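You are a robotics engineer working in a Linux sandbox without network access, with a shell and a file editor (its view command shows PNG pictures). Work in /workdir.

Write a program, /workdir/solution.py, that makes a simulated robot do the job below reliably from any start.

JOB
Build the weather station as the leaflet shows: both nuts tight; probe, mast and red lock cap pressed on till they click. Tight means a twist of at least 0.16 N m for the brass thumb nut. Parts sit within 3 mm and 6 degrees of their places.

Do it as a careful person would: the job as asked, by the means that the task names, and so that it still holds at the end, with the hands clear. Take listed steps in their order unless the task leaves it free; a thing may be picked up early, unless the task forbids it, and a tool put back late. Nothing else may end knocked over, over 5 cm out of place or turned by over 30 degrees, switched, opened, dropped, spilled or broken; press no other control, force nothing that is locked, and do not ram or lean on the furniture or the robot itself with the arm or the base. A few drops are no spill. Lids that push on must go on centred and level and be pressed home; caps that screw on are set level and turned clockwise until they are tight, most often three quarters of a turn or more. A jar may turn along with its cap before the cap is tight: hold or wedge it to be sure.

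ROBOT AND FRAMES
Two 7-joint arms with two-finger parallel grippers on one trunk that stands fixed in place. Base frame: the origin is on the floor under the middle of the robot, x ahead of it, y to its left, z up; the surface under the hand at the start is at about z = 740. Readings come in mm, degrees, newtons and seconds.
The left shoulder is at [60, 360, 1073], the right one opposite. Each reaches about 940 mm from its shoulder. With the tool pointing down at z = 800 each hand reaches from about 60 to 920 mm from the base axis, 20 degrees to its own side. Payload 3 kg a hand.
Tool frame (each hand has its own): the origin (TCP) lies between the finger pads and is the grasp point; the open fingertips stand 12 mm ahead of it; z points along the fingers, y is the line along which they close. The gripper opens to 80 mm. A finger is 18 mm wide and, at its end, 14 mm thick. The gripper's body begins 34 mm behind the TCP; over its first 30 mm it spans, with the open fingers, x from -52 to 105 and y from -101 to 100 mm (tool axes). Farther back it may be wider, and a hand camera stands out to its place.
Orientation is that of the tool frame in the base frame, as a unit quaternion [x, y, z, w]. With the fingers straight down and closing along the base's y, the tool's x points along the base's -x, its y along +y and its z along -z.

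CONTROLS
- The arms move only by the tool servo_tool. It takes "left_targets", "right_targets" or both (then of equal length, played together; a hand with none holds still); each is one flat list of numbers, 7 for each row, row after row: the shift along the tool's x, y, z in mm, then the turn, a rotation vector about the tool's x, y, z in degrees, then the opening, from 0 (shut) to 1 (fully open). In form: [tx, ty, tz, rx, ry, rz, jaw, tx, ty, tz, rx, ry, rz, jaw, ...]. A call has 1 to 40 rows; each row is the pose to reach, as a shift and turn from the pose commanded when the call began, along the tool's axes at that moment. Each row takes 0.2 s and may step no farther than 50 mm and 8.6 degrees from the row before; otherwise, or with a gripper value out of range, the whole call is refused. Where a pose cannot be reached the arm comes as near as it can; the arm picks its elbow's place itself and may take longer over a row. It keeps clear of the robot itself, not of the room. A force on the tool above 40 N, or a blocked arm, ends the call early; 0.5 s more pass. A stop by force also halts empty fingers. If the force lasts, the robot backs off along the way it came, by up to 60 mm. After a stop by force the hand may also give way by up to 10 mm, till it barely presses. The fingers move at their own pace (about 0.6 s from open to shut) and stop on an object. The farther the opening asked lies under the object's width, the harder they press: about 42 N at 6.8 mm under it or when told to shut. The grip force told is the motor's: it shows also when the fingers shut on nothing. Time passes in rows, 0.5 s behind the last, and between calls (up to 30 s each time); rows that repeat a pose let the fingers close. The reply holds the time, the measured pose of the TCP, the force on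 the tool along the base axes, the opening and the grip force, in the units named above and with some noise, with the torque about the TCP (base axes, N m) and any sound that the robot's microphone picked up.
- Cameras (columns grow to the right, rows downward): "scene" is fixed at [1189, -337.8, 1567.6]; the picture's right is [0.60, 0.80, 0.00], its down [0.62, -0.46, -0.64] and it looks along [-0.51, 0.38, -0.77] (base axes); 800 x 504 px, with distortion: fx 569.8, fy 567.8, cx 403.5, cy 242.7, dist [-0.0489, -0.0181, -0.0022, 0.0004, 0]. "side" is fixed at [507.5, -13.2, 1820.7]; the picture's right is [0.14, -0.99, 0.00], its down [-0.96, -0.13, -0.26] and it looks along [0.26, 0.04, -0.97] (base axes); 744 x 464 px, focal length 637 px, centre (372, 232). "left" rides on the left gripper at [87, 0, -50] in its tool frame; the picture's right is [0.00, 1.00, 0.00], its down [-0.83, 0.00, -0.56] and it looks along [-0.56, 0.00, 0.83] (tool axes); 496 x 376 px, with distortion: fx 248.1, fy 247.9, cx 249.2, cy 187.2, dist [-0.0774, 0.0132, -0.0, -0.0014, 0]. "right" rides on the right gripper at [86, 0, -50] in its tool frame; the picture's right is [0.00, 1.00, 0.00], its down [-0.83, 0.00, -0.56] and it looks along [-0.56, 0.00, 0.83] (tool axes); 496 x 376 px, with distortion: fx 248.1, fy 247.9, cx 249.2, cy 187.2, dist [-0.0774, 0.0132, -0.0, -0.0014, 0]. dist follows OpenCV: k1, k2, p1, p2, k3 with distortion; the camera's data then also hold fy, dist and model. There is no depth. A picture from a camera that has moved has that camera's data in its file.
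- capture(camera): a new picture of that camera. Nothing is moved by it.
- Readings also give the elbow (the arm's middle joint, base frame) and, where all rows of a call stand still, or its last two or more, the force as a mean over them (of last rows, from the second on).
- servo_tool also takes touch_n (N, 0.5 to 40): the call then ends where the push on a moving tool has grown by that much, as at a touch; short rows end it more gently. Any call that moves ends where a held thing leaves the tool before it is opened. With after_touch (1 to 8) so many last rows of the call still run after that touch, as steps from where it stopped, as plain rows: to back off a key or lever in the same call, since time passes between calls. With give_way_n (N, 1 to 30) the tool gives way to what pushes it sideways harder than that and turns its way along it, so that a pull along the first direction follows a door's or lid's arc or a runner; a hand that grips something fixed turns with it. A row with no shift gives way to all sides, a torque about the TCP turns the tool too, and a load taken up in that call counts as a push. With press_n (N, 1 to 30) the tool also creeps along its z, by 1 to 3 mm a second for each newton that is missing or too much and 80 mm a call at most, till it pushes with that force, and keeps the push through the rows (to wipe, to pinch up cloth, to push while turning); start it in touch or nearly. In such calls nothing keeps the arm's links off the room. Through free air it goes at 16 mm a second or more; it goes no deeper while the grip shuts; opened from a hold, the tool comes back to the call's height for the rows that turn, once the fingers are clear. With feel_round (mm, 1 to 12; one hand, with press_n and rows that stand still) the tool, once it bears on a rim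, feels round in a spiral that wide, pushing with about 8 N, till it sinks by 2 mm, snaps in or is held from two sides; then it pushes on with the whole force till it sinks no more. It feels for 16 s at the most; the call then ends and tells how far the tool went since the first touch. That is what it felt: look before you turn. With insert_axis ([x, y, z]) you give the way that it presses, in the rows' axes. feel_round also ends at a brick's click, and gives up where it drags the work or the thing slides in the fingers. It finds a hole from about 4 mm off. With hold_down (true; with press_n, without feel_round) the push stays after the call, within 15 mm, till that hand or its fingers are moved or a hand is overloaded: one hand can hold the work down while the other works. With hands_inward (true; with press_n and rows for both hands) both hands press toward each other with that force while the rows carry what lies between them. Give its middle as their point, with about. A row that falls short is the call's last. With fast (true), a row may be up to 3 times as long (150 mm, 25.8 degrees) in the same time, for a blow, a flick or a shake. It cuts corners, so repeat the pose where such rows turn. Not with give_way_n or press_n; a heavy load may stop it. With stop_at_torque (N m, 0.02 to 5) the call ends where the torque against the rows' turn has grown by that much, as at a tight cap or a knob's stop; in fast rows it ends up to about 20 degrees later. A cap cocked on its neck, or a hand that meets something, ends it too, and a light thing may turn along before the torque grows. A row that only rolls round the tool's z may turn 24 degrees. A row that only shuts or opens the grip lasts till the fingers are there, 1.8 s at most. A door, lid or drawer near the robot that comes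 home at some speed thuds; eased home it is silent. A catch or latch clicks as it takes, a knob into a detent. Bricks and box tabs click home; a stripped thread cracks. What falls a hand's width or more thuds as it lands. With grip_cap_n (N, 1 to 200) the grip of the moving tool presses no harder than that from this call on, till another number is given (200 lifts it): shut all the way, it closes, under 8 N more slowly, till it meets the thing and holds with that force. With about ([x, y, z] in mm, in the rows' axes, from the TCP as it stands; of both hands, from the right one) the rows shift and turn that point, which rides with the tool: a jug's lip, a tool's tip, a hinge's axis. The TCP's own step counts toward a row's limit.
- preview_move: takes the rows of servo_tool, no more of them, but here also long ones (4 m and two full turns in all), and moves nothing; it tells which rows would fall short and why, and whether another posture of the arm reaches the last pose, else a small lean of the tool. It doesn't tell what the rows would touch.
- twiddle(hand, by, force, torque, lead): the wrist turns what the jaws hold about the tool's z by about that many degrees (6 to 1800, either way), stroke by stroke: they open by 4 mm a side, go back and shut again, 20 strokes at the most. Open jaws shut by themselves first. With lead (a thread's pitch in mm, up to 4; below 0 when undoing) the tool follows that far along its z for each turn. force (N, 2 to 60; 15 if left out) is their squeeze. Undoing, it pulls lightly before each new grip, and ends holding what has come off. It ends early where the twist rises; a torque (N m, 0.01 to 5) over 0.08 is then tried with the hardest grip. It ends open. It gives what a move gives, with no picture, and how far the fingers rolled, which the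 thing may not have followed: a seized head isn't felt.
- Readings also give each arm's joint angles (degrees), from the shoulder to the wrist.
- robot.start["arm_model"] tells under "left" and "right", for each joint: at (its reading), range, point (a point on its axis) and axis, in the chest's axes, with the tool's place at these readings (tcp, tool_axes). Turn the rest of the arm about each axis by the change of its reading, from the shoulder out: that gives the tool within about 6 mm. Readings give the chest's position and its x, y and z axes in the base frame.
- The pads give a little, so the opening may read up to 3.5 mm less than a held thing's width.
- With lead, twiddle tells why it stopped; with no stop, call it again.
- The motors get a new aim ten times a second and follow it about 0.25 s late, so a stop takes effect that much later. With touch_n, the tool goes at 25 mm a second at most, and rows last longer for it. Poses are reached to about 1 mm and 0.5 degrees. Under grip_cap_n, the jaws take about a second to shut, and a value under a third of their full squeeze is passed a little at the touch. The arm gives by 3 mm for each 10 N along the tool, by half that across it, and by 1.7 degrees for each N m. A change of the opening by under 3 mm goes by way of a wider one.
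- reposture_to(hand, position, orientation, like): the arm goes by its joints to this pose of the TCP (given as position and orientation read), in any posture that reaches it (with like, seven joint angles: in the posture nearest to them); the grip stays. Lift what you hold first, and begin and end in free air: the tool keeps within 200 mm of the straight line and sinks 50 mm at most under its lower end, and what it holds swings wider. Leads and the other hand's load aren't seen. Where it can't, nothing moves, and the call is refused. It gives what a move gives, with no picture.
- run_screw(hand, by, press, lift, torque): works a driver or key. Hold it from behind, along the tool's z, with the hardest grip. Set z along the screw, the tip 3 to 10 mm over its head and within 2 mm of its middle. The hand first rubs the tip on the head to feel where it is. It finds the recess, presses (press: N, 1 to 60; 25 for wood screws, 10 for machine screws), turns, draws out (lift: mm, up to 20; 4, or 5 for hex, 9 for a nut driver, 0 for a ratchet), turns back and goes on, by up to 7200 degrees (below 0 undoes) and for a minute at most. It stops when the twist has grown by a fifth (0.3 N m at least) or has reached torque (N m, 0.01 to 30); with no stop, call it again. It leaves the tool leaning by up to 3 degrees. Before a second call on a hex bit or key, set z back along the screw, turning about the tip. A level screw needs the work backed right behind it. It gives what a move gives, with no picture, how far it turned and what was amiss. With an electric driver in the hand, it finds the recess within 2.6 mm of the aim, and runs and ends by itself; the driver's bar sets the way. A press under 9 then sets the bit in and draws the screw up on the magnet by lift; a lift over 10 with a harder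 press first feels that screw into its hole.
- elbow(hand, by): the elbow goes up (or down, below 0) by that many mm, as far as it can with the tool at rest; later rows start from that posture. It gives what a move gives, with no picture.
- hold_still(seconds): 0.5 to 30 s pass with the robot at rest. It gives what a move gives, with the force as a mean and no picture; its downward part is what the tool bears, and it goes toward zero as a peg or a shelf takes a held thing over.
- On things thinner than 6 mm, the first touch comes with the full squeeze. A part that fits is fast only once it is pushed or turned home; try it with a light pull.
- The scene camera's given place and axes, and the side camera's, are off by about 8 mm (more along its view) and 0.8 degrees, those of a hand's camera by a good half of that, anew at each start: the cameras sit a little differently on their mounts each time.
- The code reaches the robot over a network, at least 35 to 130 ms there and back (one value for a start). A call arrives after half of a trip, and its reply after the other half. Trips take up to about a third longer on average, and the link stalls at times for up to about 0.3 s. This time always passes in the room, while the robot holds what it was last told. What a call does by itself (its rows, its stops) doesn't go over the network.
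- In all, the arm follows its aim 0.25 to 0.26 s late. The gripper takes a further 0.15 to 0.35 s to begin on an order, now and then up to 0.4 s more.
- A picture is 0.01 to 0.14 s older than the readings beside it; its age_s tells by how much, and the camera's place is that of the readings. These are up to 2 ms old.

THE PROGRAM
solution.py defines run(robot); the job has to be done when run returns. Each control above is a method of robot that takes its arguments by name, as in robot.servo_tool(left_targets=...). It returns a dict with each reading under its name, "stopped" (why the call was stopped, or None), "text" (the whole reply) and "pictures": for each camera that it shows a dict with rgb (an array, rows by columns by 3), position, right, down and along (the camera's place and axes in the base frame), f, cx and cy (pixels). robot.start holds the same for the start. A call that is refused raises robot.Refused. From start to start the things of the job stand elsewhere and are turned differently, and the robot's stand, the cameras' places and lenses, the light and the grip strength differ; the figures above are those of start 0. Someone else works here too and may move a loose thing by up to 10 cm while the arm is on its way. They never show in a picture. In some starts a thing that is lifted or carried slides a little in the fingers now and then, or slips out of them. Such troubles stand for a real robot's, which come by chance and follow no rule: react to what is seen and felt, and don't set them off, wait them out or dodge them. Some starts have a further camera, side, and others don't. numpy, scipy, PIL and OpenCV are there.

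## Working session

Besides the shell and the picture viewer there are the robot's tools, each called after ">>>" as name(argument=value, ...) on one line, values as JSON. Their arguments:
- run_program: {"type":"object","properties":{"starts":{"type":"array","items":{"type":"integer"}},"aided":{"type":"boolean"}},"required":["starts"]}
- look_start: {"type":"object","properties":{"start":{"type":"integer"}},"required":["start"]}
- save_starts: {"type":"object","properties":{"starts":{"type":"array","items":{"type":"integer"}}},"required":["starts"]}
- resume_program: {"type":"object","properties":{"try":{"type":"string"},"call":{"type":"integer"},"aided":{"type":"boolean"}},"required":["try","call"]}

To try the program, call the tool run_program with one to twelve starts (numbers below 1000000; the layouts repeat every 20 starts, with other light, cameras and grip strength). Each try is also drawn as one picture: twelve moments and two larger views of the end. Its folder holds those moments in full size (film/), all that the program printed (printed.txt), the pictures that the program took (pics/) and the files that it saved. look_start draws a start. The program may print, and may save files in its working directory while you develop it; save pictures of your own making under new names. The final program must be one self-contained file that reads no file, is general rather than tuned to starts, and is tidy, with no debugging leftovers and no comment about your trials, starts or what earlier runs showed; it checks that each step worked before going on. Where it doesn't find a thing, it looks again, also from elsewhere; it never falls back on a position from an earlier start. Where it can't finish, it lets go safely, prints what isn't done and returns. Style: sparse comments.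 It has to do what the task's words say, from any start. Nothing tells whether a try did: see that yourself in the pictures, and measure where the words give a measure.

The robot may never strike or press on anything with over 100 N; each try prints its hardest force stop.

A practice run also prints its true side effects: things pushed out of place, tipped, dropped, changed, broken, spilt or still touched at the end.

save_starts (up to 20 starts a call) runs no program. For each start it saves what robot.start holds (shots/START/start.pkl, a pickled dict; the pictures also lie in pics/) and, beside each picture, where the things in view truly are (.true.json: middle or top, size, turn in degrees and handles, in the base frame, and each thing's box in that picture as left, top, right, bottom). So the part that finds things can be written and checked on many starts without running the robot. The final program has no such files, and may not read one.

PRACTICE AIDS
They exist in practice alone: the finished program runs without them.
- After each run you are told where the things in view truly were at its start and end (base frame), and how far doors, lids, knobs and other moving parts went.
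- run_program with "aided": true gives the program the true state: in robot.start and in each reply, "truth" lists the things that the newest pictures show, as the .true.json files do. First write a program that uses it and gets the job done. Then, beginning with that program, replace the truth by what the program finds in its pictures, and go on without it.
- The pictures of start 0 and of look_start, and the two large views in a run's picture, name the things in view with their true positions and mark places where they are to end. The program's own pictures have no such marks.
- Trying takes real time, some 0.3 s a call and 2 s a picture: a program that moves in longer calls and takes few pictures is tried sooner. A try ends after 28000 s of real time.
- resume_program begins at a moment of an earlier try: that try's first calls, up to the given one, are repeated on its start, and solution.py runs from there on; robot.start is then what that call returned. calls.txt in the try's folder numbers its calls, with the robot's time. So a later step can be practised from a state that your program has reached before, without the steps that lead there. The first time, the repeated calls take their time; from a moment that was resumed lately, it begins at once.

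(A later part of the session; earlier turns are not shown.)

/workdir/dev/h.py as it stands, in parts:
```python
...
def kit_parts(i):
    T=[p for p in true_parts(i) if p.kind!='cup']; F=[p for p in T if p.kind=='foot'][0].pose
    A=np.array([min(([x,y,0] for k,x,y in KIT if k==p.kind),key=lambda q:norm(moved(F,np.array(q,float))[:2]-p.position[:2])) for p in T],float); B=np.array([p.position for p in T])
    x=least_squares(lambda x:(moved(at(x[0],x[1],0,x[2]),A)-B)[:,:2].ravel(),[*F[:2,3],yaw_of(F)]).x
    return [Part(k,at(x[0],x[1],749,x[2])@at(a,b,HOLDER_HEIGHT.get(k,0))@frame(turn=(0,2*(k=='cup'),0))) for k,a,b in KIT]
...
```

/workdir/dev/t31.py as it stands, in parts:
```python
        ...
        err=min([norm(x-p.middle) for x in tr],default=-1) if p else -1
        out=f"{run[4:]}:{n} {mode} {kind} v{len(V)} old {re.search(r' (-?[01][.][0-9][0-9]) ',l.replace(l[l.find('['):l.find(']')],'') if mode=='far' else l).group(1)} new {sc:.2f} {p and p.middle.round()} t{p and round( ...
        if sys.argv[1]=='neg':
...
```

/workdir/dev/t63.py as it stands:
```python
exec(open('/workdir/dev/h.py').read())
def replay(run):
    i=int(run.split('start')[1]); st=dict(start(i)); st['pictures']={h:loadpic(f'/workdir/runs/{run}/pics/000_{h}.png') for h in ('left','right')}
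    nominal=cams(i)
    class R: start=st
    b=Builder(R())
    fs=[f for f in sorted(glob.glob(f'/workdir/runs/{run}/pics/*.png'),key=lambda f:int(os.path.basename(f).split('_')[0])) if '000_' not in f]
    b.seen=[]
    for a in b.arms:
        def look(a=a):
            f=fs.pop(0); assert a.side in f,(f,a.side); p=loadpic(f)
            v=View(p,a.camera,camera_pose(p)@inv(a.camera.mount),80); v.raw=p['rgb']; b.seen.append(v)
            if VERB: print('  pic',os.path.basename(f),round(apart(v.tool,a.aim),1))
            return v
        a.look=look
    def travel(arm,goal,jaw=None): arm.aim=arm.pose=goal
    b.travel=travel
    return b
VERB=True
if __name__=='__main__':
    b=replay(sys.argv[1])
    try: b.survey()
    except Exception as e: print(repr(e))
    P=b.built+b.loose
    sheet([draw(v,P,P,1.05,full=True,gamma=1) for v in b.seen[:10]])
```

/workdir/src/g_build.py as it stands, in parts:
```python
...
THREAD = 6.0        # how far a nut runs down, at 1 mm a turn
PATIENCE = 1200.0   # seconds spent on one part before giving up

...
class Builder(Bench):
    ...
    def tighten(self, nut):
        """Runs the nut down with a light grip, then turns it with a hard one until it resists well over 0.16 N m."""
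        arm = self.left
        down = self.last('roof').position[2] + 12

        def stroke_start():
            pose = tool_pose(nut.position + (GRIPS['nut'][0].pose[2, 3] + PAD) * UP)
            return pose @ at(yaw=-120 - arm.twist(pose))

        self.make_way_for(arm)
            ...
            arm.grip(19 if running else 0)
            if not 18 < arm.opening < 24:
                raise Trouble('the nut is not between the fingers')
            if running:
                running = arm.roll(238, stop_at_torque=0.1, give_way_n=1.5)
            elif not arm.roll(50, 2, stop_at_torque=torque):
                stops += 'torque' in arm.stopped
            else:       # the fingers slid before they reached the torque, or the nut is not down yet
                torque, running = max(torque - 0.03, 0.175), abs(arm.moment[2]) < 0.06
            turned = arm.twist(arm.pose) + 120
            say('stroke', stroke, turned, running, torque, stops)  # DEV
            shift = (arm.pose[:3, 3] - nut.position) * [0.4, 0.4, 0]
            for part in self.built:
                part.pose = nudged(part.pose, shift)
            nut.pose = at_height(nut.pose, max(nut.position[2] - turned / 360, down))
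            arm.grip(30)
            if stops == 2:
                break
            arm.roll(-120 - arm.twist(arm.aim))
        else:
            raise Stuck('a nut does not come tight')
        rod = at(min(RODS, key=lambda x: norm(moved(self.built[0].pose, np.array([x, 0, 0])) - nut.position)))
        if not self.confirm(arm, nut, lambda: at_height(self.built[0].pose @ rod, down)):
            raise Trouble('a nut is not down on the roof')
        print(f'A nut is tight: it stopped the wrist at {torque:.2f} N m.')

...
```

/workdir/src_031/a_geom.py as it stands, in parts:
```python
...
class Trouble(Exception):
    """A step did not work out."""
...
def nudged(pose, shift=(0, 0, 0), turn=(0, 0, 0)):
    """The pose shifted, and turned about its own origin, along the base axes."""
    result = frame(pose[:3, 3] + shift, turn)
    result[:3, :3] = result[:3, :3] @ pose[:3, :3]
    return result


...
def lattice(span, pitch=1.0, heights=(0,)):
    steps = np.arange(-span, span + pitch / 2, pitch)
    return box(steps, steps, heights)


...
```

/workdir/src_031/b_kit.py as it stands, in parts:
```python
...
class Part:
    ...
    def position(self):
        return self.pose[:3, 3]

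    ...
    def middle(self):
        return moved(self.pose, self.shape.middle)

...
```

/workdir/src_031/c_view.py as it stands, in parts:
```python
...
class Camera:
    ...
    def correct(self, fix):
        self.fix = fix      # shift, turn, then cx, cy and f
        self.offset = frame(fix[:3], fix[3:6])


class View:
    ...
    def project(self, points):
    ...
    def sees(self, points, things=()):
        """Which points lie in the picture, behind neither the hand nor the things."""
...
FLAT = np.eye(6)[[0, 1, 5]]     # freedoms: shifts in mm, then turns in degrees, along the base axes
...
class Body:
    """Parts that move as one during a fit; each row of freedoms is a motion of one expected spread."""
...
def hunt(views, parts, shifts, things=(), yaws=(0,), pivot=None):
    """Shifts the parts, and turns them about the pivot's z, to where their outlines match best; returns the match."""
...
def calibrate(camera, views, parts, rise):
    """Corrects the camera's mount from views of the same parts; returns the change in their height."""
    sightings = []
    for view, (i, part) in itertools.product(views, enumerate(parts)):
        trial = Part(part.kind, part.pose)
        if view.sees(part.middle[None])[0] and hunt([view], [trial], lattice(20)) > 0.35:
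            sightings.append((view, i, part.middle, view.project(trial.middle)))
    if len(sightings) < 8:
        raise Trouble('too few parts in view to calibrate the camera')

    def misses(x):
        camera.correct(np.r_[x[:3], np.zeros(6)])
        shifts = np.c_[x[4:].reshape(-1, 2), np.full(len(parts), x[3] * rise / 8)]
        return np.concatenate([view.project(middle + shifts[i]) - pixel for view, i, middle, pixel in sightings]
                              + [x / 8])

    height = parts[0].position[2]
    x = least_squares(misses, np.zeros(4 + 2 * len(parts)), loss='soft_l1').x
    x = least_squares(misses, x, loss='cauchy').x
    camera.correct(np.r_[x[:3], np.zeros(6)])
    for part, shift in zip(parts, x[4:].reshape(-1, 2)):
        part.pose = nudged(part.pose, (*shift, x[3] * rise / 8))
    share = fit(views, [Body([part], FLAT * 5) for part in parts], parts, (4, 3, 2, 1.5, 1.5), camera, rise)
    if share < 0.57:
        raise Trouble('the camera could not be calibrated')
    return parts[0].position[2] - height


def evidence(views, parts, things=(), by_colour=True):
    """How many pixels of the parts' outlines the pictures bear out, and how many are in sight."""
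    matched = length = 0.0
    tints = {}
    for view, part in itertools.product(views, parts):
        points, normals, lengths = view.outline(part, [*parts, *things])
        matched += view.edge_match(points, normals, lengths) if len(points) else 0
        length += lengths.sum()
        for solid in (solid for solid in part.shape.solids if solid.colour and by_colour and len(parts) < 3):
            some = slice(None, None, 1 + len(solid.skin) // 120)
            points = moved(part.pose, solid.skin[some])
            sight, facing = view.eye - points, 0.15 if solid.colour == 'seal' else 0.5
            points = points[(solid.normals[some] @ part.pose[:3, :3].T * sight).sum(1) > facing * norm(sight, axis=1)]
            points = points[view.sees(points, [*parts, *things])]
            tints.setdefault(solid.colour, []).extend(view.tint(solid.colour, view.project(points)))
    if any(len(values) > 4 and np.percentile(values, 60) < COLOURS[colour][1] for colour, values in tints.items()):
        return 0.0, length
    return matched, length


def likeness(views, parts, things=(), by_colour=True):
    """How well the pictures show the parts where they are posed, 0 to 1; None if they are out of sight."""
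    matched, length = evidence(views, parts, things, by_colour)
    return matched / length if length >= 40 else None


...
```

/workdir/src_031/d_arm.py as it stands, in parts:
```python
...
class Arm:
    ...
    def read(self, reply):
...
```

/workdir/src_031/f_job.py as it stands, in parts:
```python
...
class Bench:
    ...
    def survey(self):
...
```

View /tmp/a.png

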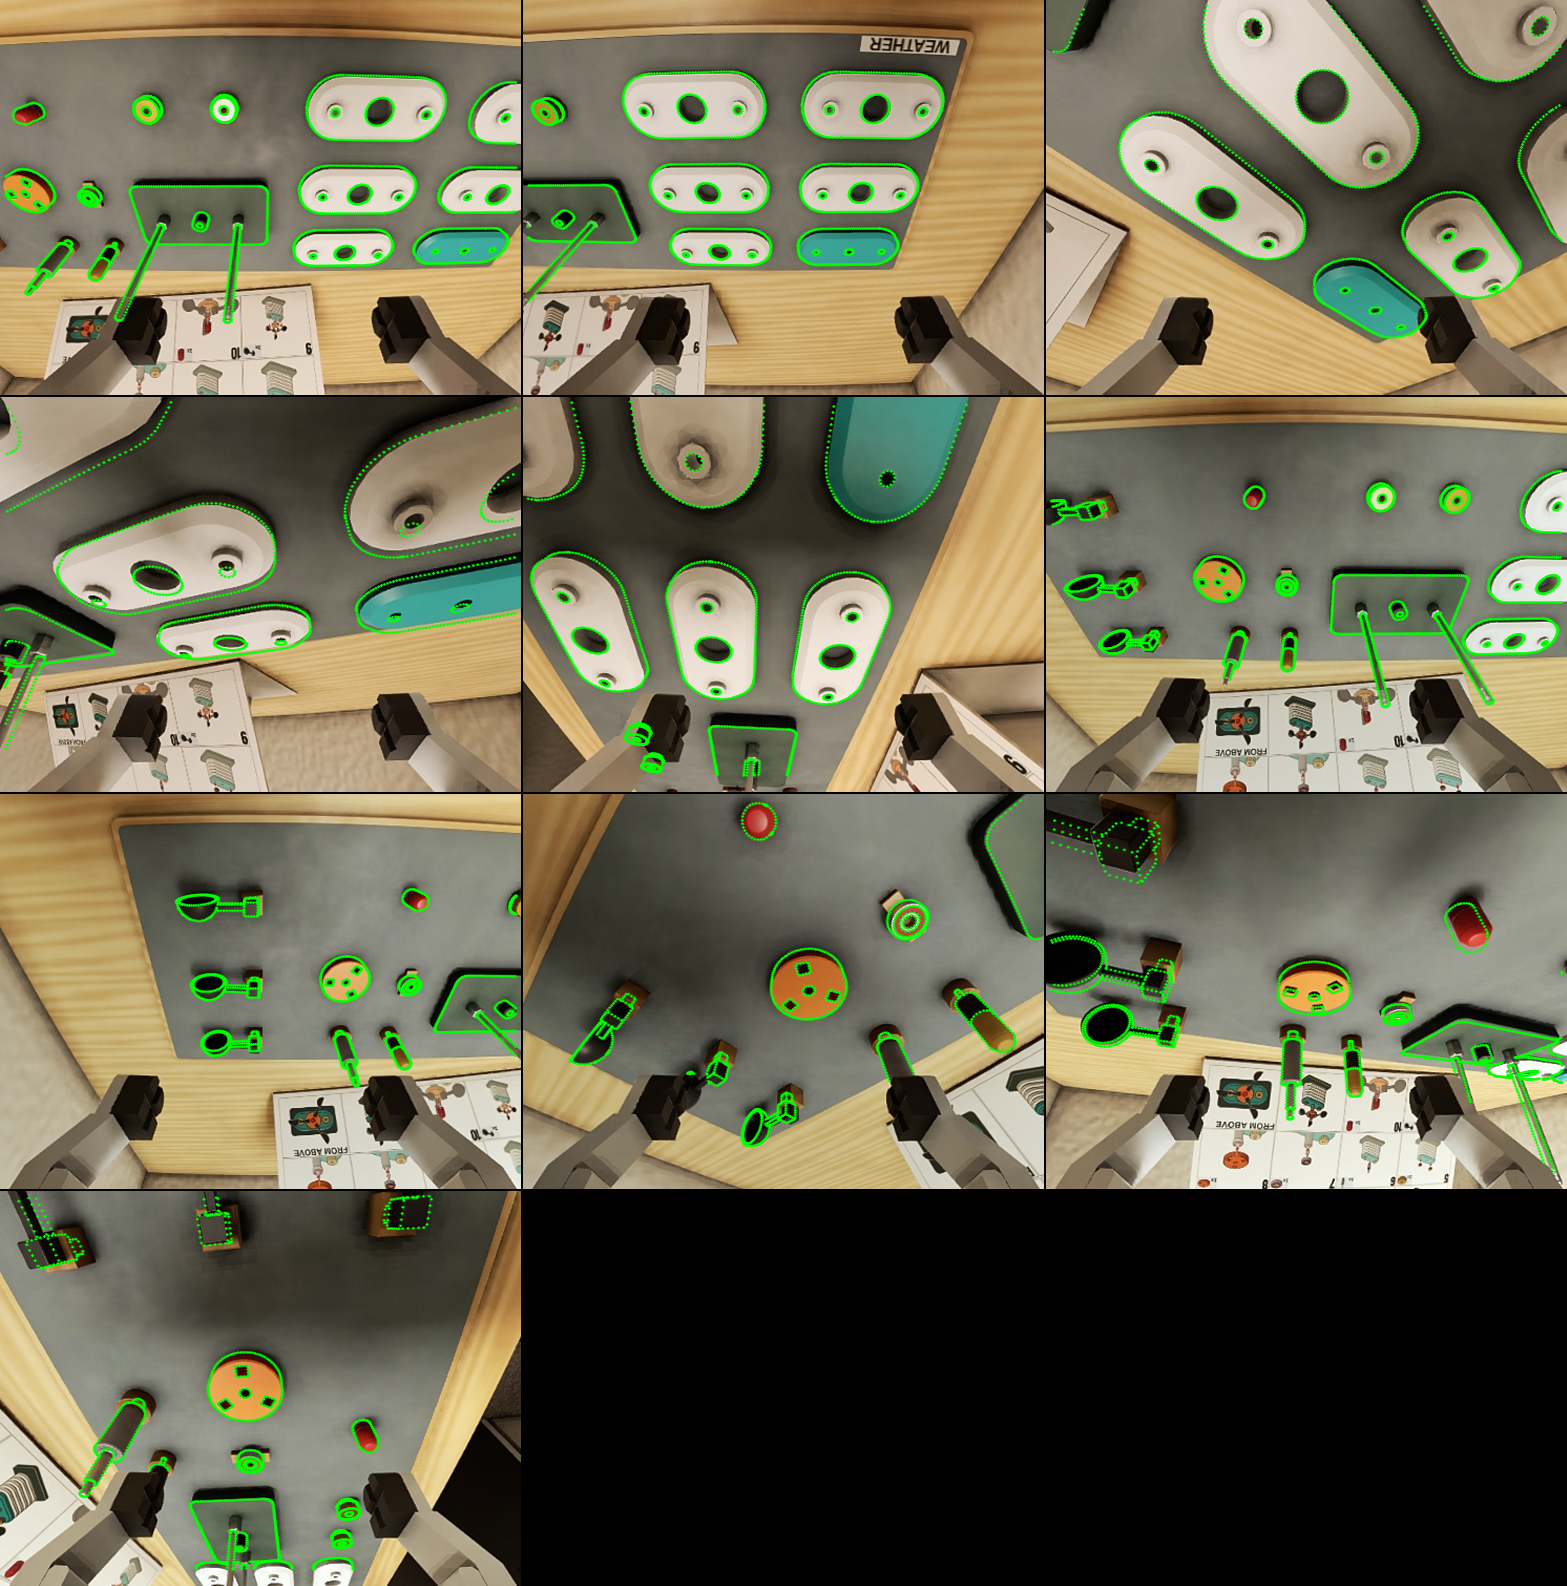

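```bash
cd /workdir; sed -n 1,170p src/c_view.py; sed -n 228,245p src/c_view.py
```

```text
# ---------------------------------------------------------------- pictures

def camera_pose(picture):
    pose = frame(picture['position'])
    axes = np.array([picture['right'], picture['down'], picture['along']]).T
    pose[:3, :3] = Rotation.from_matrix(axes).as_matrix()
    return pose


def doubled(normals):
    """Directions as vectors of twice their angle, so that opposite ones count as the same."""
    x, y = normals.T
    return np.array([x * x - y * y, 2 * x * y]).T


class Camera:
    """A hand camera: its given mount, and the correction found by calibration."""

    def __init__(self, mount):
        self.mount = mount
        self.grey = None
        self.correct(np.zeros(9))

    def correct(self, fix):
        self.fix = fix      # shift, turn, then cx, cy and f
        self.offset = frame(fix[:3], fix[3:6])


class View:
    def __init__(self, picture, camera, tool, opening):
        self.camera = camera
        self.tool = tool
        self.given = tool @ camera.mount
        self.fingers = [Part('finger', pose, FINGER) for pose in finger_poses(self.tool, opening)]
        self.focal = np.array([picture['f'], picture.get('fy', picture['f'])], float)
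        self.centre = np.array([picture['cx'], picture['cy']]) - 0.5
        self.dist = np.array(picture.get('dist', [0] * 5), float)
        self.rgb = cv2.GaussianBlur(np.asarray(picture['rgb'], np.float32), (0, 0), 0.7)
        self.size = np.array(self.rgb.shape[1::-1])
        if camera.grey is None:
            camera.grey = np.median(self.rgb[50:240, 60:-60].reshape(-1, 3), 0)
        soft = np.log(cv2.GaussianBlur(self.rgb, (0, 0), 0.6) + 20)
        gx, gy = (cv2.Sobel(soft, -1, dx, 1 - dx) / 8 for dx in (1, 0))
        xx, yy, xy = (gx * gx).sum(2), (gy * gy).sum(2), (gx * gy).sum(2)
        scale = cv2.dilate(xx + yy, np.ones((5, 5))) + 0.04 ** 2
        self.grain = np.dstack([xx - yy, 2 * xy]) / scale[..., None]

    @property
    def pose(self):
        return self.given @ self.camera.offset

    @property
    def eye(self):
        return self.pose[:3, 3]

    def project(self, points):
        pose, fix = self.pose, self.camera.fix
        local = (points - pose[:3, 3]) @ pose[:3, :3]
        depth = np.maximum(local[..., 2], 1)
        x, y = (local[..., 0] / depth).clip(-2, 2), (local[..., 1] / depth).clip(-2, 2)
        k1, k2, p1, p2, _ = self.dist
        r2 = np.minimum(x * x + y * y, 2.5)
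        gain = 1 + k1 * r2 + k2 * r2 * r2
        flat = np.stack([x * gain + 2 * p1 * x * y + p2 * (r2 + 2 * x * x),
                         y * gain + 2 * p2 * x * y + p1 * (r2 + 2 * y * y)], -1)
        return flat * (self.focal + fix[8]) + self.centre + fix[6:8]

    def sample(self, image, pixels):
        columns, rows = np.rint(pixels).astype(int).clip(0, self.size - 1).T
        return image[rows.T, columns.T]

    def tint(self, colour, pixels):
        logs = np.log(self.sample(self.rgb, pixels) / self.camera.grey + 0.08)
        return COLOURS[colour][0](logs[..., 0] - logs[..., 1], logs[..., 1] - logs[..., 2], logs.max(-1))

    def sees(self, points, things=()):
        """Which points lie in the picture, behind neither the hand nor the things."""
        pixels = self.project(points)
        eye = self.eye
        seen = ((pixels > 4) & (pixels < self.size - [5, 16])).all(1)
        seen &= (points - eye) @ self.pose[:3, 2] > 15
        if not seen.any():
            return seen
        blockers = self.fingers + list(things)
        sight = points[seen] - eye
        towards = np.array([thing.middle for thing in blockers]) - eye
        aside = (towards ** 2).sum(1) - ((sight @ towards.T) ** 2 / (sight ** 2).sum(1)[:, None]).max(0)
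        for thing, squared in zip(blockers, aside):
            if squared < (thing.shape.radius + 2) ** 2:
                back = inv(thing.pose)
                margin = 1.5 if thing.kind == 'finger' else -0.4
                seen[seen] = ~thing.shape.hides(moved(back, points[seen]), moved(back, eye), margin)
        return seen

    def outline(self, part, things=()):
        """The part's visible edge points, their normals in the picture and their lengths in pixels."""
        edges = part.shape.outline(moved(inv(part.pose), self.eye))
        points = moved(part.pose, edges[:, :3])
        seen = self.sees(points, [part] + [t for t in things if t is not part])
        points, edges = points[seen], edges[seen]
        run = (self.project(points + 0.1 * edges[:, 3:6] @ part.pose[:3, :3].T) - self.project(points)) * 10
        length = norm(run, axis=1) + 1e-9
        return points, run[:, ::-1] * [1, -1] / length[:, None], length * edges[:, 6]

    def edge_match(self, points, normals, weights):
        """How well edges of the picture run along the points; these may come in batches."""
        return (self.sample(self.grain, self.project(points)) * doubled(normals)).sum(-1) @ weights

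    def without(self, things):
        """A copy, less the edges that the known things explain."""
        twin = copy.copy(self)
        twin.grain = self.grain.copy()
        for thing in things:
            points, normals, lengths = self.outline(thing, things)
            half = normals[:, ::-1] * [-0.5, 0.5] * lengths[:, None]
            strokes = [*zip(self.project(points) - half, self.project(points) + half)]
            for solid in thing.shape.solids:
                points = moved(thing.pose, solid.cloud)
                if solid.colour and ((points - self.eye) @ self.pose[:3, 2]).min() > 15:
                    hull = cv2.convexHull(self.project(points).astype(np.float32))[:, 0]
                    strokes += zip(hull, np.roll(hull, 1, 0))
            known = np.zeros_like(twin.grain)
            for a, b in strokes:
                cv2.line(known, *np.rint([a, b]).astype(int).tolist(), (-doubled(unit(b - a))).tolist(), 5)
            twin.grain -= known * np.maximum((known * twin.grain).sum(2, keepdims=True), 0)
        return twin

    def blurred(self):
        twin = copy.copy(self)
        twin.grain = cv2.GaussianBlur(self.grain, (0, 0), 1.5)
        return twin

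    def find_edges(self, pixels, normals, reach):
        """The distance along each normal to the best edge within reach, and its contrast."""
        steps = np.arange(-np.ceil(reach) - 1.5, np.ceil(reach) + 1.6, 0.5)
        line = (pixels[:, None] + normals[:, None] * steps[:, None]).astype(np.float32)
        profile = cv2.remap(self.rgb, line[..., 0], line[..., 1], cv2.INTER_CUBIC,
                            borderMode=cv2.BORDER_REPLICATE)
        slope = norm(profile[:, 2:] - profile[:, :-2], axis=2)
        left, mid, right = slope[:, :-2], slope[:, 1:-1], slope[:, 2:]
        steps = steps[2:-2]
        contrast = mid * ((mid >= left) & (mid > right)) / (profile[:, 2:-2].mean(2) + 20)
        best = np.arange(len(pixels)), np.argmax(np.sqrt(contrast) * np.exp(-0.5 * (steps / reach) ** 2), 1)
        bend = np.minimum(left[best] - 2 * mid[best] + right[best], -1e-6)
        return steps[best[1]] + (0.25 * (left[best] - right[best]) / bend).clip(-0.5, 0.5), contrast[best]


FLAT = np.eye(6)[[0, 1, 5]]     # freedoms: shifts in mm, then turns in degrees, along the base axes
SLIDE = np.eye(6)[:2]
FREE = np.eye(6)
FIX_SPREAD = np.array([6, 6, 6, 0.7, 0.7, 0.7, 1.5, 1.5, 1.0])


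class Body:
    """Parts that move as one during a fit; each row of freedoms is a motion of one expected spread."""

    def __init__(self, parts, freedoms):
        self.parts = parts
        self.freedoms = np.asarray(freedoms, float).reshape(-1, 6)
        self.travel = np.zeros(len(self.freedoms))

    def step(self, amounts):
        self.travel += amounts
        motion = amounts @ self.freedoms
        change = nudged(self.parts[0].pose, motion[:3], motion[3:]) @ inv(self.parts[0].pose)
        for part in self.parts:
            part.pose = change @ part.pose


        for part, pose in zip(parts, start):
            part.pose = change @ pose
        match, length = np.zeros(len(shifts)), 0.0
        for view in views:
            points, normals, lengths = map(np.concatenate, zip(*[view.outline(p, [*parts, *things]) for p in parts]))
            if lengths.sum() > 25:
                some = slice(None, None, 1 + len(points) // 120)
                weights = lengths[some] * lengths.sum() / lengths[some].sum()
                match += view.edge_match(points[some] + shifts[:, None], normals[some], weights)
                length += lengths.sum()
        if length and match.max() / length > best:
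            best, best_change = match.max() / length, frame(shifts[match.argmax()]) @ change
    for part, pose in zip(parts, start):
        part.pose = best_change @ pose
    return best


def calibrate(camera, views, parts, rise):
```

```bash
cd /workdir/dev; sed -i 's/^    b.seen=\[\]/    b.seen=[]\n    for a in b.arms: a.camera=nominal[a.side]/' t63.py; cat > t64.py <<'E'
# cache the inputs of the left calibration for each run
src=open('/workdir/dev/t63.py').read().split("VERB=True")[0]; exec(src); VERB=False
say=lambda *a:0
class Done(Exception): pass
def calibrate(camera,views,parts,rise):
    pickle.dump(dict(parts=[(p.kind,p.pose) for p in parts],order=[b.seen.index(v) for v in views]),open(f'/tmp/cal_{run}.pkl','wb')); raise Done
for run in sys.argv[1:]:
    b=replay(run)
    try: b.survey()
    except Done: pass
    except Exception as e: print(run,repr(e))
E
time (ls ../runs | grep -E "^0(28|30|31)_" | xargs -P 2 -n16 python3 t64.py); ls /tmp/cal_* | wc -l
```

```text
32
real	0m55.148s
user	1m39.320s
sys	0m2.264s
```

```bash
cd /workdir/dev; cat > t65.py <<'E'
src=open('/workdir/dev/t63.py').read().split("VERB=True")[0]; exec(src); VERB=False
def load(run):
    b=replay(run); d=pickle.load(open(f'/tmp/cal_{run}.pkl','rb'))
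    V=[b.left.look() for _ in d['order']]
    return b.left.camera,[V[i] for i in d['order']],[Part(*x) for x in d['parts']]
_fit=fit; S=[]
def fit(views,bodies,things=(),reaches=(3,2,1.5,1.5),camera=None,rise=0.):
    z=bodies[0].parts[0].position[2]
    r=_fit(views,bodies,things,reaches,camera,rise)
    if camera: S.append(f'{z:.1f}->{bodies[0].parts[0].position[2]:.1f}:{r:.2f}')
    return r
if __name__=='__main__':
  for run in sys.argv[1:]:
    cam,V,parts=load(run); S.clear(); t=time.time(); e=''
    try: calibrate(cam,V,parts,8)
    except Trouble as x: e='FAILED'
    print(run,len(parts),*S,cam.fix[:6].round(1),np.array([likeness([v],parts) or 0 for v in V]),f'{time.time()-t:.1f}s',e)
E
ls ../runs | grep -E "^0(28|30|31)_" | xargs -P 2 -n16 python3 t65.py | sort
```

```text
028_start51 9 748.4->749.2:0.94 [ 1.3 -1.4 -2.1  0.3 -1.1 -0.4] [0.64 0.62 0.7  0.7  0.64] 1.6s 
028_start52 10 748.3->748.6:0.86 [-1.1  0.3  3.8  0.2 -0.2  0.4] [0.59 0.49 0.69 0.64 0.6 ] 1.7s 
028_start53 10 747.7->748.6:0.93 [-2.9 -3.1 -0.6  0.1 -0.1 -0.4] [0.66 0.61 0.71 0.69 0.66] 1.8s 
028_start54 9 747.4->748.3:0.93 [ 1.9  2.2  0.6  0.2 -0.   0.1] [0.65 0.62 0.68 0.68 0.63] 1.3s 
028_start55 10 752.5->748.7:0.92 [-0.6 -2.4  2.8  0.   0.1 -0. ] [0.65 0.58 0.68 0.68 0.62] 1.5s 
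028_start56 10 755.5->748.7:0.86 [ 1.1 -5.1 -2.9 -0.  -0.2 -0.1] [0.62 0.56 0.66 0.64 0.59] 1.7s 
028_start57 10 751.9->748.8:0.92 [ 2.3  1.5 -8.5 -0.2 -0.6  0. ] [0.62 0.56 0.67 0.68 0.6 ] 1.7s 
028_start58 7 753.5->748.1:0.92 [-1.8 -2.8  6.4 -0.3  0.   0.1] [0.58 0.59 0.69 0.64 0.63] 1.1s 
028_start59 9 750.6->748.4:0.91 [-3.4 -6.8 -1.3 -0.5  0.3  0.1] [0.62 0.58 0.68 0.66 0.62] 1.5s 
028_start60 10 751.0->748.5:0.92 [-1.4  0.7  3.6 -0.4 -0.5  0.1] [0.63 0.6  0.68 0.68 0.61] 1.6s 
030_start61 10 751.7->748.5:0.86 [-1.9 -0.9 -1.8 -0.6 -0.5 -0.1] [0.63 0.54 0.65 0.61 0.55] 1.7s 
030_start62 8 751.8->747.6:0.89 [-2.6 -4.7  4.9 -0.  -0.4 -0.3] [0.59 0.59 0.72 0.64 0.6 ] 1.3s 
030_start63 9 747.1->748.8:0.92 [-0.2  2.8 -5.3  0.2  0.3 -0.3] [0.61 0.57 0.66 0.66 0.59] 1.5s 
030_start64 10 748.6->749.0:0.94 [ 0.7 -0.4 -4.4 -0.2  0.1 -0.5] [0.65 0.62 0.7  0.7  0.63] 1.6s 
030_start65 9 748.6->748.5:0.92 [-2.3 -2.2 -6.6  0.1 -0.1 -0.2] [0.63 0.6  0.69 0.66 0.64] 1.5s 
030_start66 8 753.9->754.7:0.74 [ 0.9  0.3 -0.4  0.1 -0.5 -0.2] [0.52 0.5  0.73 0.16 0.61] 1.4s 
030_start67 10 752.0->748.6:0.93 [ 2.8 -1.3 -9.3 -0.3 -0.5  0.3] [0.63 0.6  0.7  0.68 0.62] 1.5s 
030_start68 15 744.3->748.2:0.84 [-1.3  5.3 -4.8  0.4 -0.1 -0.5] [0.57 0.57 0.61 0.57 0.55] 2.4s 
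030_start69 7 749.1->749.9:0.63 [-3.8 -0.9  9.2  0.5  0.1 -0.1] [0.54 0.46 0.72 0.26 0.22] 1.1s 
030_start70 12 748.2->748.6:0.91 [ 2.6 -1.6 -7.   0.2  0.2  0. ] [0.62 0.57 0.67 0.65 0.6 ] 1.8s 
030_start71 7 748.9->748.5:0.86 [ 1.2  2.7  7.7 -0.5 -0.2  0.1] [0.54 0.57 0.65 0.59 0.57] 1.0s 
030_start72 11 750.6->748.5:0.92 [ 0.4  0.3  5.5 -0.1 -0.2 -0.3] [0.64 0.56 0.72 0.65 0.64] 1.6s 
031_start73 9 751.8->748.4:0.89 [ 5.6 -3.6  3.2 -0.1 -0.1 -0. ] [0.63 0.58 0.68 0.64 0.61] 1.4s 
031_start74 9 746.8->749.1:0.93 [3.4 2.6 0.2 0.3 0.1 0.5] [0.65 0.61 0.68 0.69 0.64] 1.6s 
031_start75 11 746.9->748.7:0.93 [-0.9 -0.   1.8 -0.   0.1  0.4] [0.63 0.58 0.7  0.68 0.64] 1.6s 
031_start76 10 750.4->748.2:0.91 [ 2.7 -2.2  0.   0.  -0.3  0.1] [0.63 0.57 0.68 0.67 0.6 ] 2.8s 
031_start77 10 751.4->748.6:0.92 [ 0.3 -0.9  2.6 -0.5 -0.5  0.1] [0.63 0.58 0.7  0.67 0.61] 1.7s 
031_start78 9 750.1->748.5:0.86 [ 2.6  0.5  2.9 -0.2 -0.1  0.2] [0.63 0.59 0.66 0.64 0.58] 1.5s 
031_start79 9 754.4->748.8:0.93 [-1.9 -4.2  2.2 -0.1  0.2 -0. ] [0.64 0.59 0.69 0.68 0.6 ] 1.7s 
031_start80 9 751.8->749.4:0.90 [ -2.4  -0.9 -11.3  -0.3  -0.2  -0.1] [0.62 0.54 0.68 0.64 0.6 ] 1.5s 
031_start81 7 754.6->755.4:0.78 [-3.3 -1.3 -2.3  0.1  0.1 -0. ] [0.55 0.6  0.74 0.2  0.62] 1.0s 
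031_start82 10 750.0->748.6:0.91 [ 0.4  2.3 -4.4 -0.3 -0.1 -0.1] [0.65 0.6  0.68 0.67 0.6 ] 1.3s 
```

```bash
cd /workdir; python3 - <<'E'
p='src/c_view.py'; s=open(p).read()
a=s.index('def calibrate('); b=s.index('def evidence(')
new='''def align(camera, views, parts, rise):
    """Shifts the camera on its mount, and the parts, until the views roughly agree on where these are."""
    sightings, fix = [], camera.fix
    for view, (i, part) in itertools.product(views, enumerate(parts)):
        trial = Part(part.kind, part.pose)
        if view.sees(part.middle[None])[0] and hunt([view], [trial], lattice(20)) > 0.35:
            sightings.append((view, i, part.middle, view.project(trial.middle)))
    if len(sightings) < 8:
        raise Trouble('too few parts in view to calibrate the camera')

    def misses(x):
        camera.correct(fix + np.r_[x[:3], np.zeros(6)])
        shifts = np.c_[x[4:].reshape(-1, 2), np.full(len(parts), x[3] * rise / 8)]
        return np.concatenate([view.project(middle + shifts[i]) - pixel for view, i, middle, pixel in sightings]
                              + [x / 8])

    x = least_squares(misses, np.zeros(4 + 2 * len(parts)), loss='soft_l1').x
    x = least_squares(misses, x, loss='cauchy').x
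    camera.correct(fix + np.r_[x[:3], np.zeros(6)])
    for part, shift in zip(parts, x[4:].reshape(-1, 2)):
        part.pose = nudged(part.pose, (*shift, x[3] * rise / 8))


def calibrate(camera, views, parts, rise):
    """Corrects the camera's mount until every view bears the parts out; returns the change in their height."""
    height = parts[0].position[2]
    for evenness in (0.75, 0.7, 0.65, 0.55):
        align(camera, views, parts, rise)
        share = fit(views, [Body([part], FLAT * 5) for part in parts], parts, (4, 3, 2, 1.5, 1.5), camera, rise)
        scores = [score for view in views if (score := likeness([view], parts)) is not None]
        say('  calibration', share, np.array(scores), parts[0].position[2])  # DEV
        if share > 0.57 and min(scores) > evenness * np.median(scores):
            return parts[0].position[2] - height
    raise Trouble('the camera could not be calibrated')


'''
open(p,'w').write(s[:a]+new+s[b:])
E
cd dev; python3 t65.py 030_start66 030_start69 031_start81 028_start52
cat > t66.py <<'E'
src=open('/workdir/dev/t63.py').read().split("VERB=True")[0]; exec(src); VERB=False
def say(*a):
    if a[0]=='  calibration': O.append(f'{a[1]:.2f}/{a[2].min()/np.median(a[2]):.2f}')
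    if a[0]=='calibrated': O.append(f'{a[1][0]}{a[3]:.1f} |')
for run in sys.argv[1:]:
    O=[]; b=replay(run); t=time.time()
    try:
        b.survey(); K=kit_parts(int(run.split('start')[1]))
        O.append('maxerr %.1f'%max(min(norm(p.position-q.position) for q in K if q.kind==p.kind) for p in b.built+b.loose))
    except Exception as e: O.append(repr(e)[:60])
    print(run,*O,len(b.seen),f'{time.time()-t:.0f}s',flush=True)
E
(ls ../runs | grep -E "^0(28|30|31)_" | sort -r | xargs -P 2 -n16 python3 t66.py > /tmp/t66.txt 2>&1 &)
```

```text
  calibration 0.74 [0.52 0.5  0.73 0.16 0.61] 754.73
  calibration 0.93 [0.61 0.56 0.74 0.67 0.67] 747.78
030_start66 8 753.9->754.7:0.74 747.7->747.8:0.93 [ 0.8 -3.7  5.1  0.1 -0.4 -0.2] [0.61 0.56 0.74 0.67 0.67] 1.6s 
  calibration 0.63 [0.54 0.46 0.72 0.26 0.22] 749.92
  calibration 0.93 [0.61 0.57 0.72 0.65 0.63] 748.33
030_start69 7 749.1->749.9:0.63 745.7->748.3:0.93 [-1.2  1.2 10.8  0.2  0.  -0.1] [0.61 0.57 0.72 0.65 0.63] 1.3s 
  calibration 0.78 [0.55 0.6  0.74 0.2  0.62] 755.44
  calibration 0.94 [0.59 0.63 0.75 0.69 0.66] 748.91
031_start81 7 754.6->755.4:0.78 748.3->748.9:0.94 [-3.4 -5.   3.1  0.1  0.1 -0. ] [0.59 0.63 0.75 0.69 0.66] 1.3s 
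  calibration 0.86 [0.59 0.49 0.69 0.64 0.6 ] 748.56
028_start52 10 748.3->748.6:0.86 [-1.1  0.3  3.8  0.2 -0.2  0.4] [0.59 0.49 0.69 0.64 0.6 ] 1.1s 
```

View /workdir/runs/031_start78/film.png

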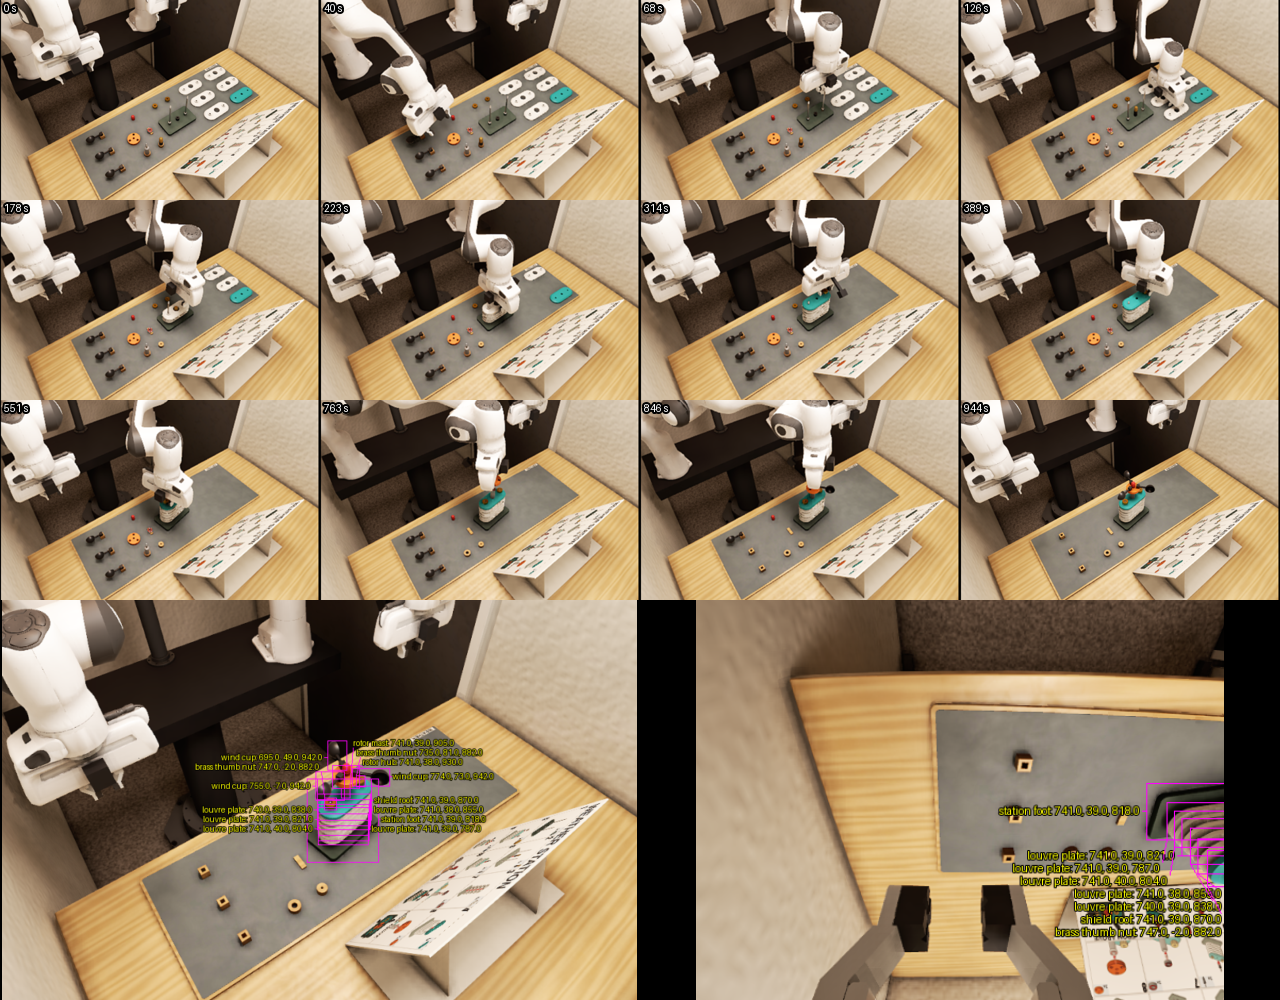

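```bash
cd /workdir; for r in runs/030_* runs/028_*; do echo $r $(grep "^stroke" $r/log.txt | awk '$4=="False"{printf "%s:%d/%s/%s ",$2,$3,$5,$6}'); done; cat dev/x_nut.py | head -60
```

```text
runs/030_start61 9:43/0.25/0 10:17/0.25/1 11:3/0.25/2 9:53/0.25/0 10:24/0.25/1 11:7/0.25/2
runs/030_start62
runs/030_start63 9:54/0.25/0 11:9/0.22/0 12:37/0.22/1 13:39/0.22/2 9:51/0.25/0 10:49/0.22/0 11:29/0.22/1 12:49/0.19/1 13:9/0.19/2
runs/030_start64 9:32/0.25/0 10:27/0.25/1 11:1/0.25/2 9:26/0.25/0 10:39/0.25/1 11:13/0.25/2
runs/030_start65 9:53/0.25/0 10:50/0.22/0 11:49/0.19/0 12:4/0.19/1 13:5/0.19/2 9:60/0.25/0 11:10/0.22/0 12:34/0.22/1 13:35/0.22/2
runs/030_start66 9:48/0.25/0 10:26/0.25/1 11:6/0.25/2 9:42/0.25/0 10:22/0.25/1 11:1/0.25/2
runs/030_start67 9:40/0.25/0 10:22/0.25/1 11:1/0.25/2 9:38/0.25/0 10:29/0.25/1 11:9/0.25/2
runs/030_start68 9:39/0.25/0 10:10/0.25/1 11:8/0.25/2 9:27/0.25/0 10:38/0.25/1 11:2/0.25/2
runs/030_start69 9:53/0.25/0 10:19/0.25/1 11:1/0.25/2 9:44/0.25/0 10:19/0.25/1 11:19/0.25/2
runs/030_start70 9:41/0.25/0 10:19/0.25/1 11:2/0.25/2 9:37/0.25/0 10:28/0.25/1 11:11/0.25/2
runs/030_start71 9:38/0.25/0 10:21/0.25/1 11:1/0.25/2 9:42/0.25/0 10:32/0.25/1 11:15/0.25/2
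runs/030_start72 9:53/0.25/0 10:32/0.25/1 11:1/0.25/2 9:42/0.25/0 10:29/0.25/1 11:11/0.25/2
runs/028_start51 9:61/0.25/0 10:49/0.22/0 13:149/0.19/0 14:15/0.19/1 15:16/0.19/2 9:57/0.25/0 10:49/0.22/0 12:54/0.19/0 13:34/0.19/1 14:35/0.19/2
runs/028_start52 9:32/0.25/0 10:33/0.25/1 11:1/0.25/2 9:34/0.25/0 10:29/0.25/1 11:12/0.25/2
runs/028_start53 9:39/0.25/0 10:23/0.25/1 11:1/0.25/2 9:34/0.25/0 10:28/0.25/1 11:10/0.25/2
runs/028_start54 9:39/0.25/0 10:39/0.25/1 11:2/0.25/2 9:43/0.25/0 10:24/0.25/1 11:1/0.25/2
runs/028_start55 9:62/0.25/0 10:49/0.22/0 11:16/0.22/1 12:16/0.22/2 9:55/0.25/0 10:49/0.22/0 11:14/0.22/1 12:14/0.22/2
runs/028_start56 9:42/0.25/0 10:17/0.25/1 11:20/0.25/2 9:49/0.25/0 10:26/0.25/1 11:9/0.25/2
runs/028_start57 9:41/0.25/0 10:20/0.25/1 11:1/0.25/2 9:97/0.25/0 10:41/0.25/1 11:2/0.25/2
runs/028_start58 9:63/0.25/0 10:49/0.22/0 11:50/0.19/0 12:17/0.19/1 13:19/0.19/2 9:55/0.25/0 10:49/0.22/0 12:12/0.19/0 13:32/0.19/1 14:33/0.19/2
runs/028_start59 9:31/0.25/0 10:50/0.22/0 11:20/0.22/1 12:1/0.22/2 9:31/0.25/0 10:31/0.25/1 11:31/0.25/2
runs/028_start60 9:24/0.25/0 10:22/0.25/1 11:1/0.25/2 9:36/0.25/0 10:21/0.25/1 11:13/0.25/2

def _arm(robot, side):
    arm = Arm.__new__(Arm); arm.robot = robot; arm.side = side; arm.sign = 1 if side == 'left' else -1
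    arm.shoulder = np.array([60.0, 360.0 * arm.sign, 1073.0]); arm.clicked = False; arm.read(robot.start); arm.aim = arm.pose; arm.jaw = 30; arm.load = None
    return arm
def run(robot):
    import types
    arm = _arm(robot, 'left')
    BUILDER.append(types.SimpleNamespace(left=arm))
    first = tool_pose((758.0, 81.3, 896.4)); first = first @ at(yaw=-120 - arm.twist(first))
    def mz(n=4):
        v = []
        for _ in range(n):
            arm.read(robot.hold_still(seconds=0.5)); v.append(arm.moment[2])
        return np.round(v, 2)
    say('free', mz(6))
    for stroke in range(14):
        arm.move(nudged(first, -min(stroke * 0.66, 6) * UP), 30, pause=1) if stroke == 0 else (arm.roll(-120 - arm.twist(arm.aim)), arm.approach(nudged(first, -min(stroke * 0.66, 6) * UP)))
        arm.grip(19)
        try:
            free = arm.roll(239, stop_at_torque=0.1, give_way_n=1 + stroke % 2)
        except robot.Refused as e:
            say('refused', e); free = arm.roll(239, 8.6, stop_at_torque=0.1, give_way_n=1 + stroke % 2)
        say('stroke', stroke, arm.twist(arm.pose) + 120, free)
        if not free and stroke > 6: break
        arm.grip(30)
    arm.grip(0)
    say('start', mz())
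    for i in range(30):
        arm.roll(3, 1.6)
        m = mz(3)
        say('curve', round(arm.twist(arm.pose) + 120, 1), m)
        if abs(np.mean(m)) > 0.45: break
    say('later', mz(8))
    arm.grip(30)
```

```bash
cd /workdir; python3 - <<'E'
p='src/g_build.py'; s=open(p).read()
for a,b in (("torque, running = max(torque - 0.03, 0.175), abs","torque, running = max(torque - 0.03, (torque + TIGHT) / 2), abs"),
 ("until it resists well over 0.16 N m.","until it twice resists more than TIGHT."),
 ("PATIENCE = 1200.0 ","TIGHT = 0.16        # N m\nPATIENCE = 1200.0 "),
 ("{torque:.2f} N m","{torque:.3f} N m")):
    assert s.count(a)==1,a
    s=s.replace(a,b)
open(p,'w').write(s)
E
awk '{d=$2-t; t=$2; if(t>380&&t<700) printf "%.1f%s ",d,($4=="capture"?"c":"")}' runs/031_start78/calls.txt; echo; sleep 75; sort /tmp/t66.txt
```

```text
1.7 1.7 1.5 1.0 1.3 2.1 2.0 1.6 1.5 1.6 0.9 1.6 2.0 2.1 1.5 1.6 1.5 1.0 1.5 2.1 1.6 1.1 1.0 1.5 9.6 1.5 1.2 0.9 1.6 9.1 1.6 1.1 1.0 1.5 8.4 1.5 1.1 0.9 1.6 8.7 1.5 1.2 0.9 1.6 8.3 1.6 1.1 1.0 1.5 1.2 1.6 1.9 0.0c 4.6 0.1c 2.5 1.0 1.6 1.3 4.1 0.0c 1.5 0.9 1.2 1.0 9.7 2.0 2.0 0.0c 3.9 0.1c 2.8 1.5 2.0 2.0 1.6 1.6 1.6 0.9 1.8 2.0 2.0 1.5 1.6 1.5 1.0 1.5 2.0 2.0 1.6 1.5 1.6 0.9 1.6 2.1 2.0 1.5 1.6 1.5 0.9 2.3 2.0 2.0 2.3 1.6 1.5 1.0 1.5 2.0 2.0 1.6 1.5 1.7 0.9 1.6 2.0 2.0 1.5 1.6 1.5 0.9 1.4 2.1 2.0 1.3 1.7 1.6 0.9 1.6 2.0 2.0 1.5 1.6 1.5 1.0 1.5 1.5 1.5 1.2 0.9 1.6 8.3 1.4 1.1 1.0 1.5 8.0 1.5 1.1 1.0 1.5 8.8 1.5 1.2 0.9 1.6 1.5 1.4 0.7 1.0 1.5 1.2 1.6 1.9 0.1c 4.3 
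028_start55 0.92/0.89 l748.7 | 0.83/0.95 r748.7 | maxerr 1.5 10 7s
028_start56 0.86/0.90 l748.7 | 0.80/0.87 r748.7 | maxerr 2.1 10 7s
028_start57 0.92/0.91 l748.8 | 0.82/0.89 r748.8 | maxerr 1.6 10 7s
028_start58 0.92/0.92 l748.1 | 0.84/0.95 r748.1 | maxerr 2.0 10 9s
028_start59 0.91/0.94 l748.4 | 0.81/0.96 r748.4 | maxerr 1.6 10 8s
028_start60 0.92/0.96 l748.5 | 0.81/0.96 r748.5 | maxerr 1.6 10 7s
030_start61 0.86/0.89 l748.5 | 0.65/0.78 r748.5 | maxerr 3.3 25 10s
030_start62 0.89/0.98 l747.6 | 0.78/0.88 r747.6 | maxerr 2.0 10 9s
030_start63 0.92/0.93 l748.8 | 0.79/0.92 r748.8 | maxerr 1.5 10 7s
030_start64 0.94/0.96 l749.0 | 0.78/0.84 r749.0 | maxerr 1.5 10 7s
030_start65 0.92/0.94 l748.5 | 0.80/0.89 r748.5 | maxerr 1.6 10 7s
030_start66 0.74/0.31 0.93/0.84 l747.8 | AssertionError(('/workdir/runs/030_start66/pics/017_left.png 5 4s
030_start72 0.92/0.88 l748.5 | 0.84/0.86 r748.5 | maxerr 1.2 10 7s
031_start73 0.89/0.93 l748.4 | 0.79/0.78 r748.4 | maxerr 1.4 10 9s
031_start74 0.93/0.95 l749.1 | 0.86/0.97 r749.1 | maxerr 1.7 10 8s
031_start75 0.93/0.90 l748.7 | 0.79/0.85 r748.7 | maxerr 1.0 10 8s
031_start76 0.91/0.91 l748.2 | 0.74/0.82 r748.2 | maxerr 2.0 10 8s
031_start77 0.92/0.92 l748.6 | 0.84/0.89 r748.6 | maxerr 1.3 10 7s
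031_start78 0.86/0.91 l748.5 | 0.75/0.93 r748.5 | maxerr 1.5 10 7s
031_start79 0.93/0.92 l748.8 | 0.84/1.00 r748.8 | maxerr 1.4 10 8s
031_start80 0.90/0.87 l749.4 | 0.71/0.88 r749.4 | maxerr 2.6 10 10s
031_start81 0.78/0.34 0.94/0.90 l748.9 | 0.84/0.89 r748.9 | maxerr 0.9 10 9s
031_start82 0.91/0.92 l748.6 | 0.78/0.91 r748.6 | AssertionError(('/workdir/runs/031_start82/pics/032_left.png 10 9s
```

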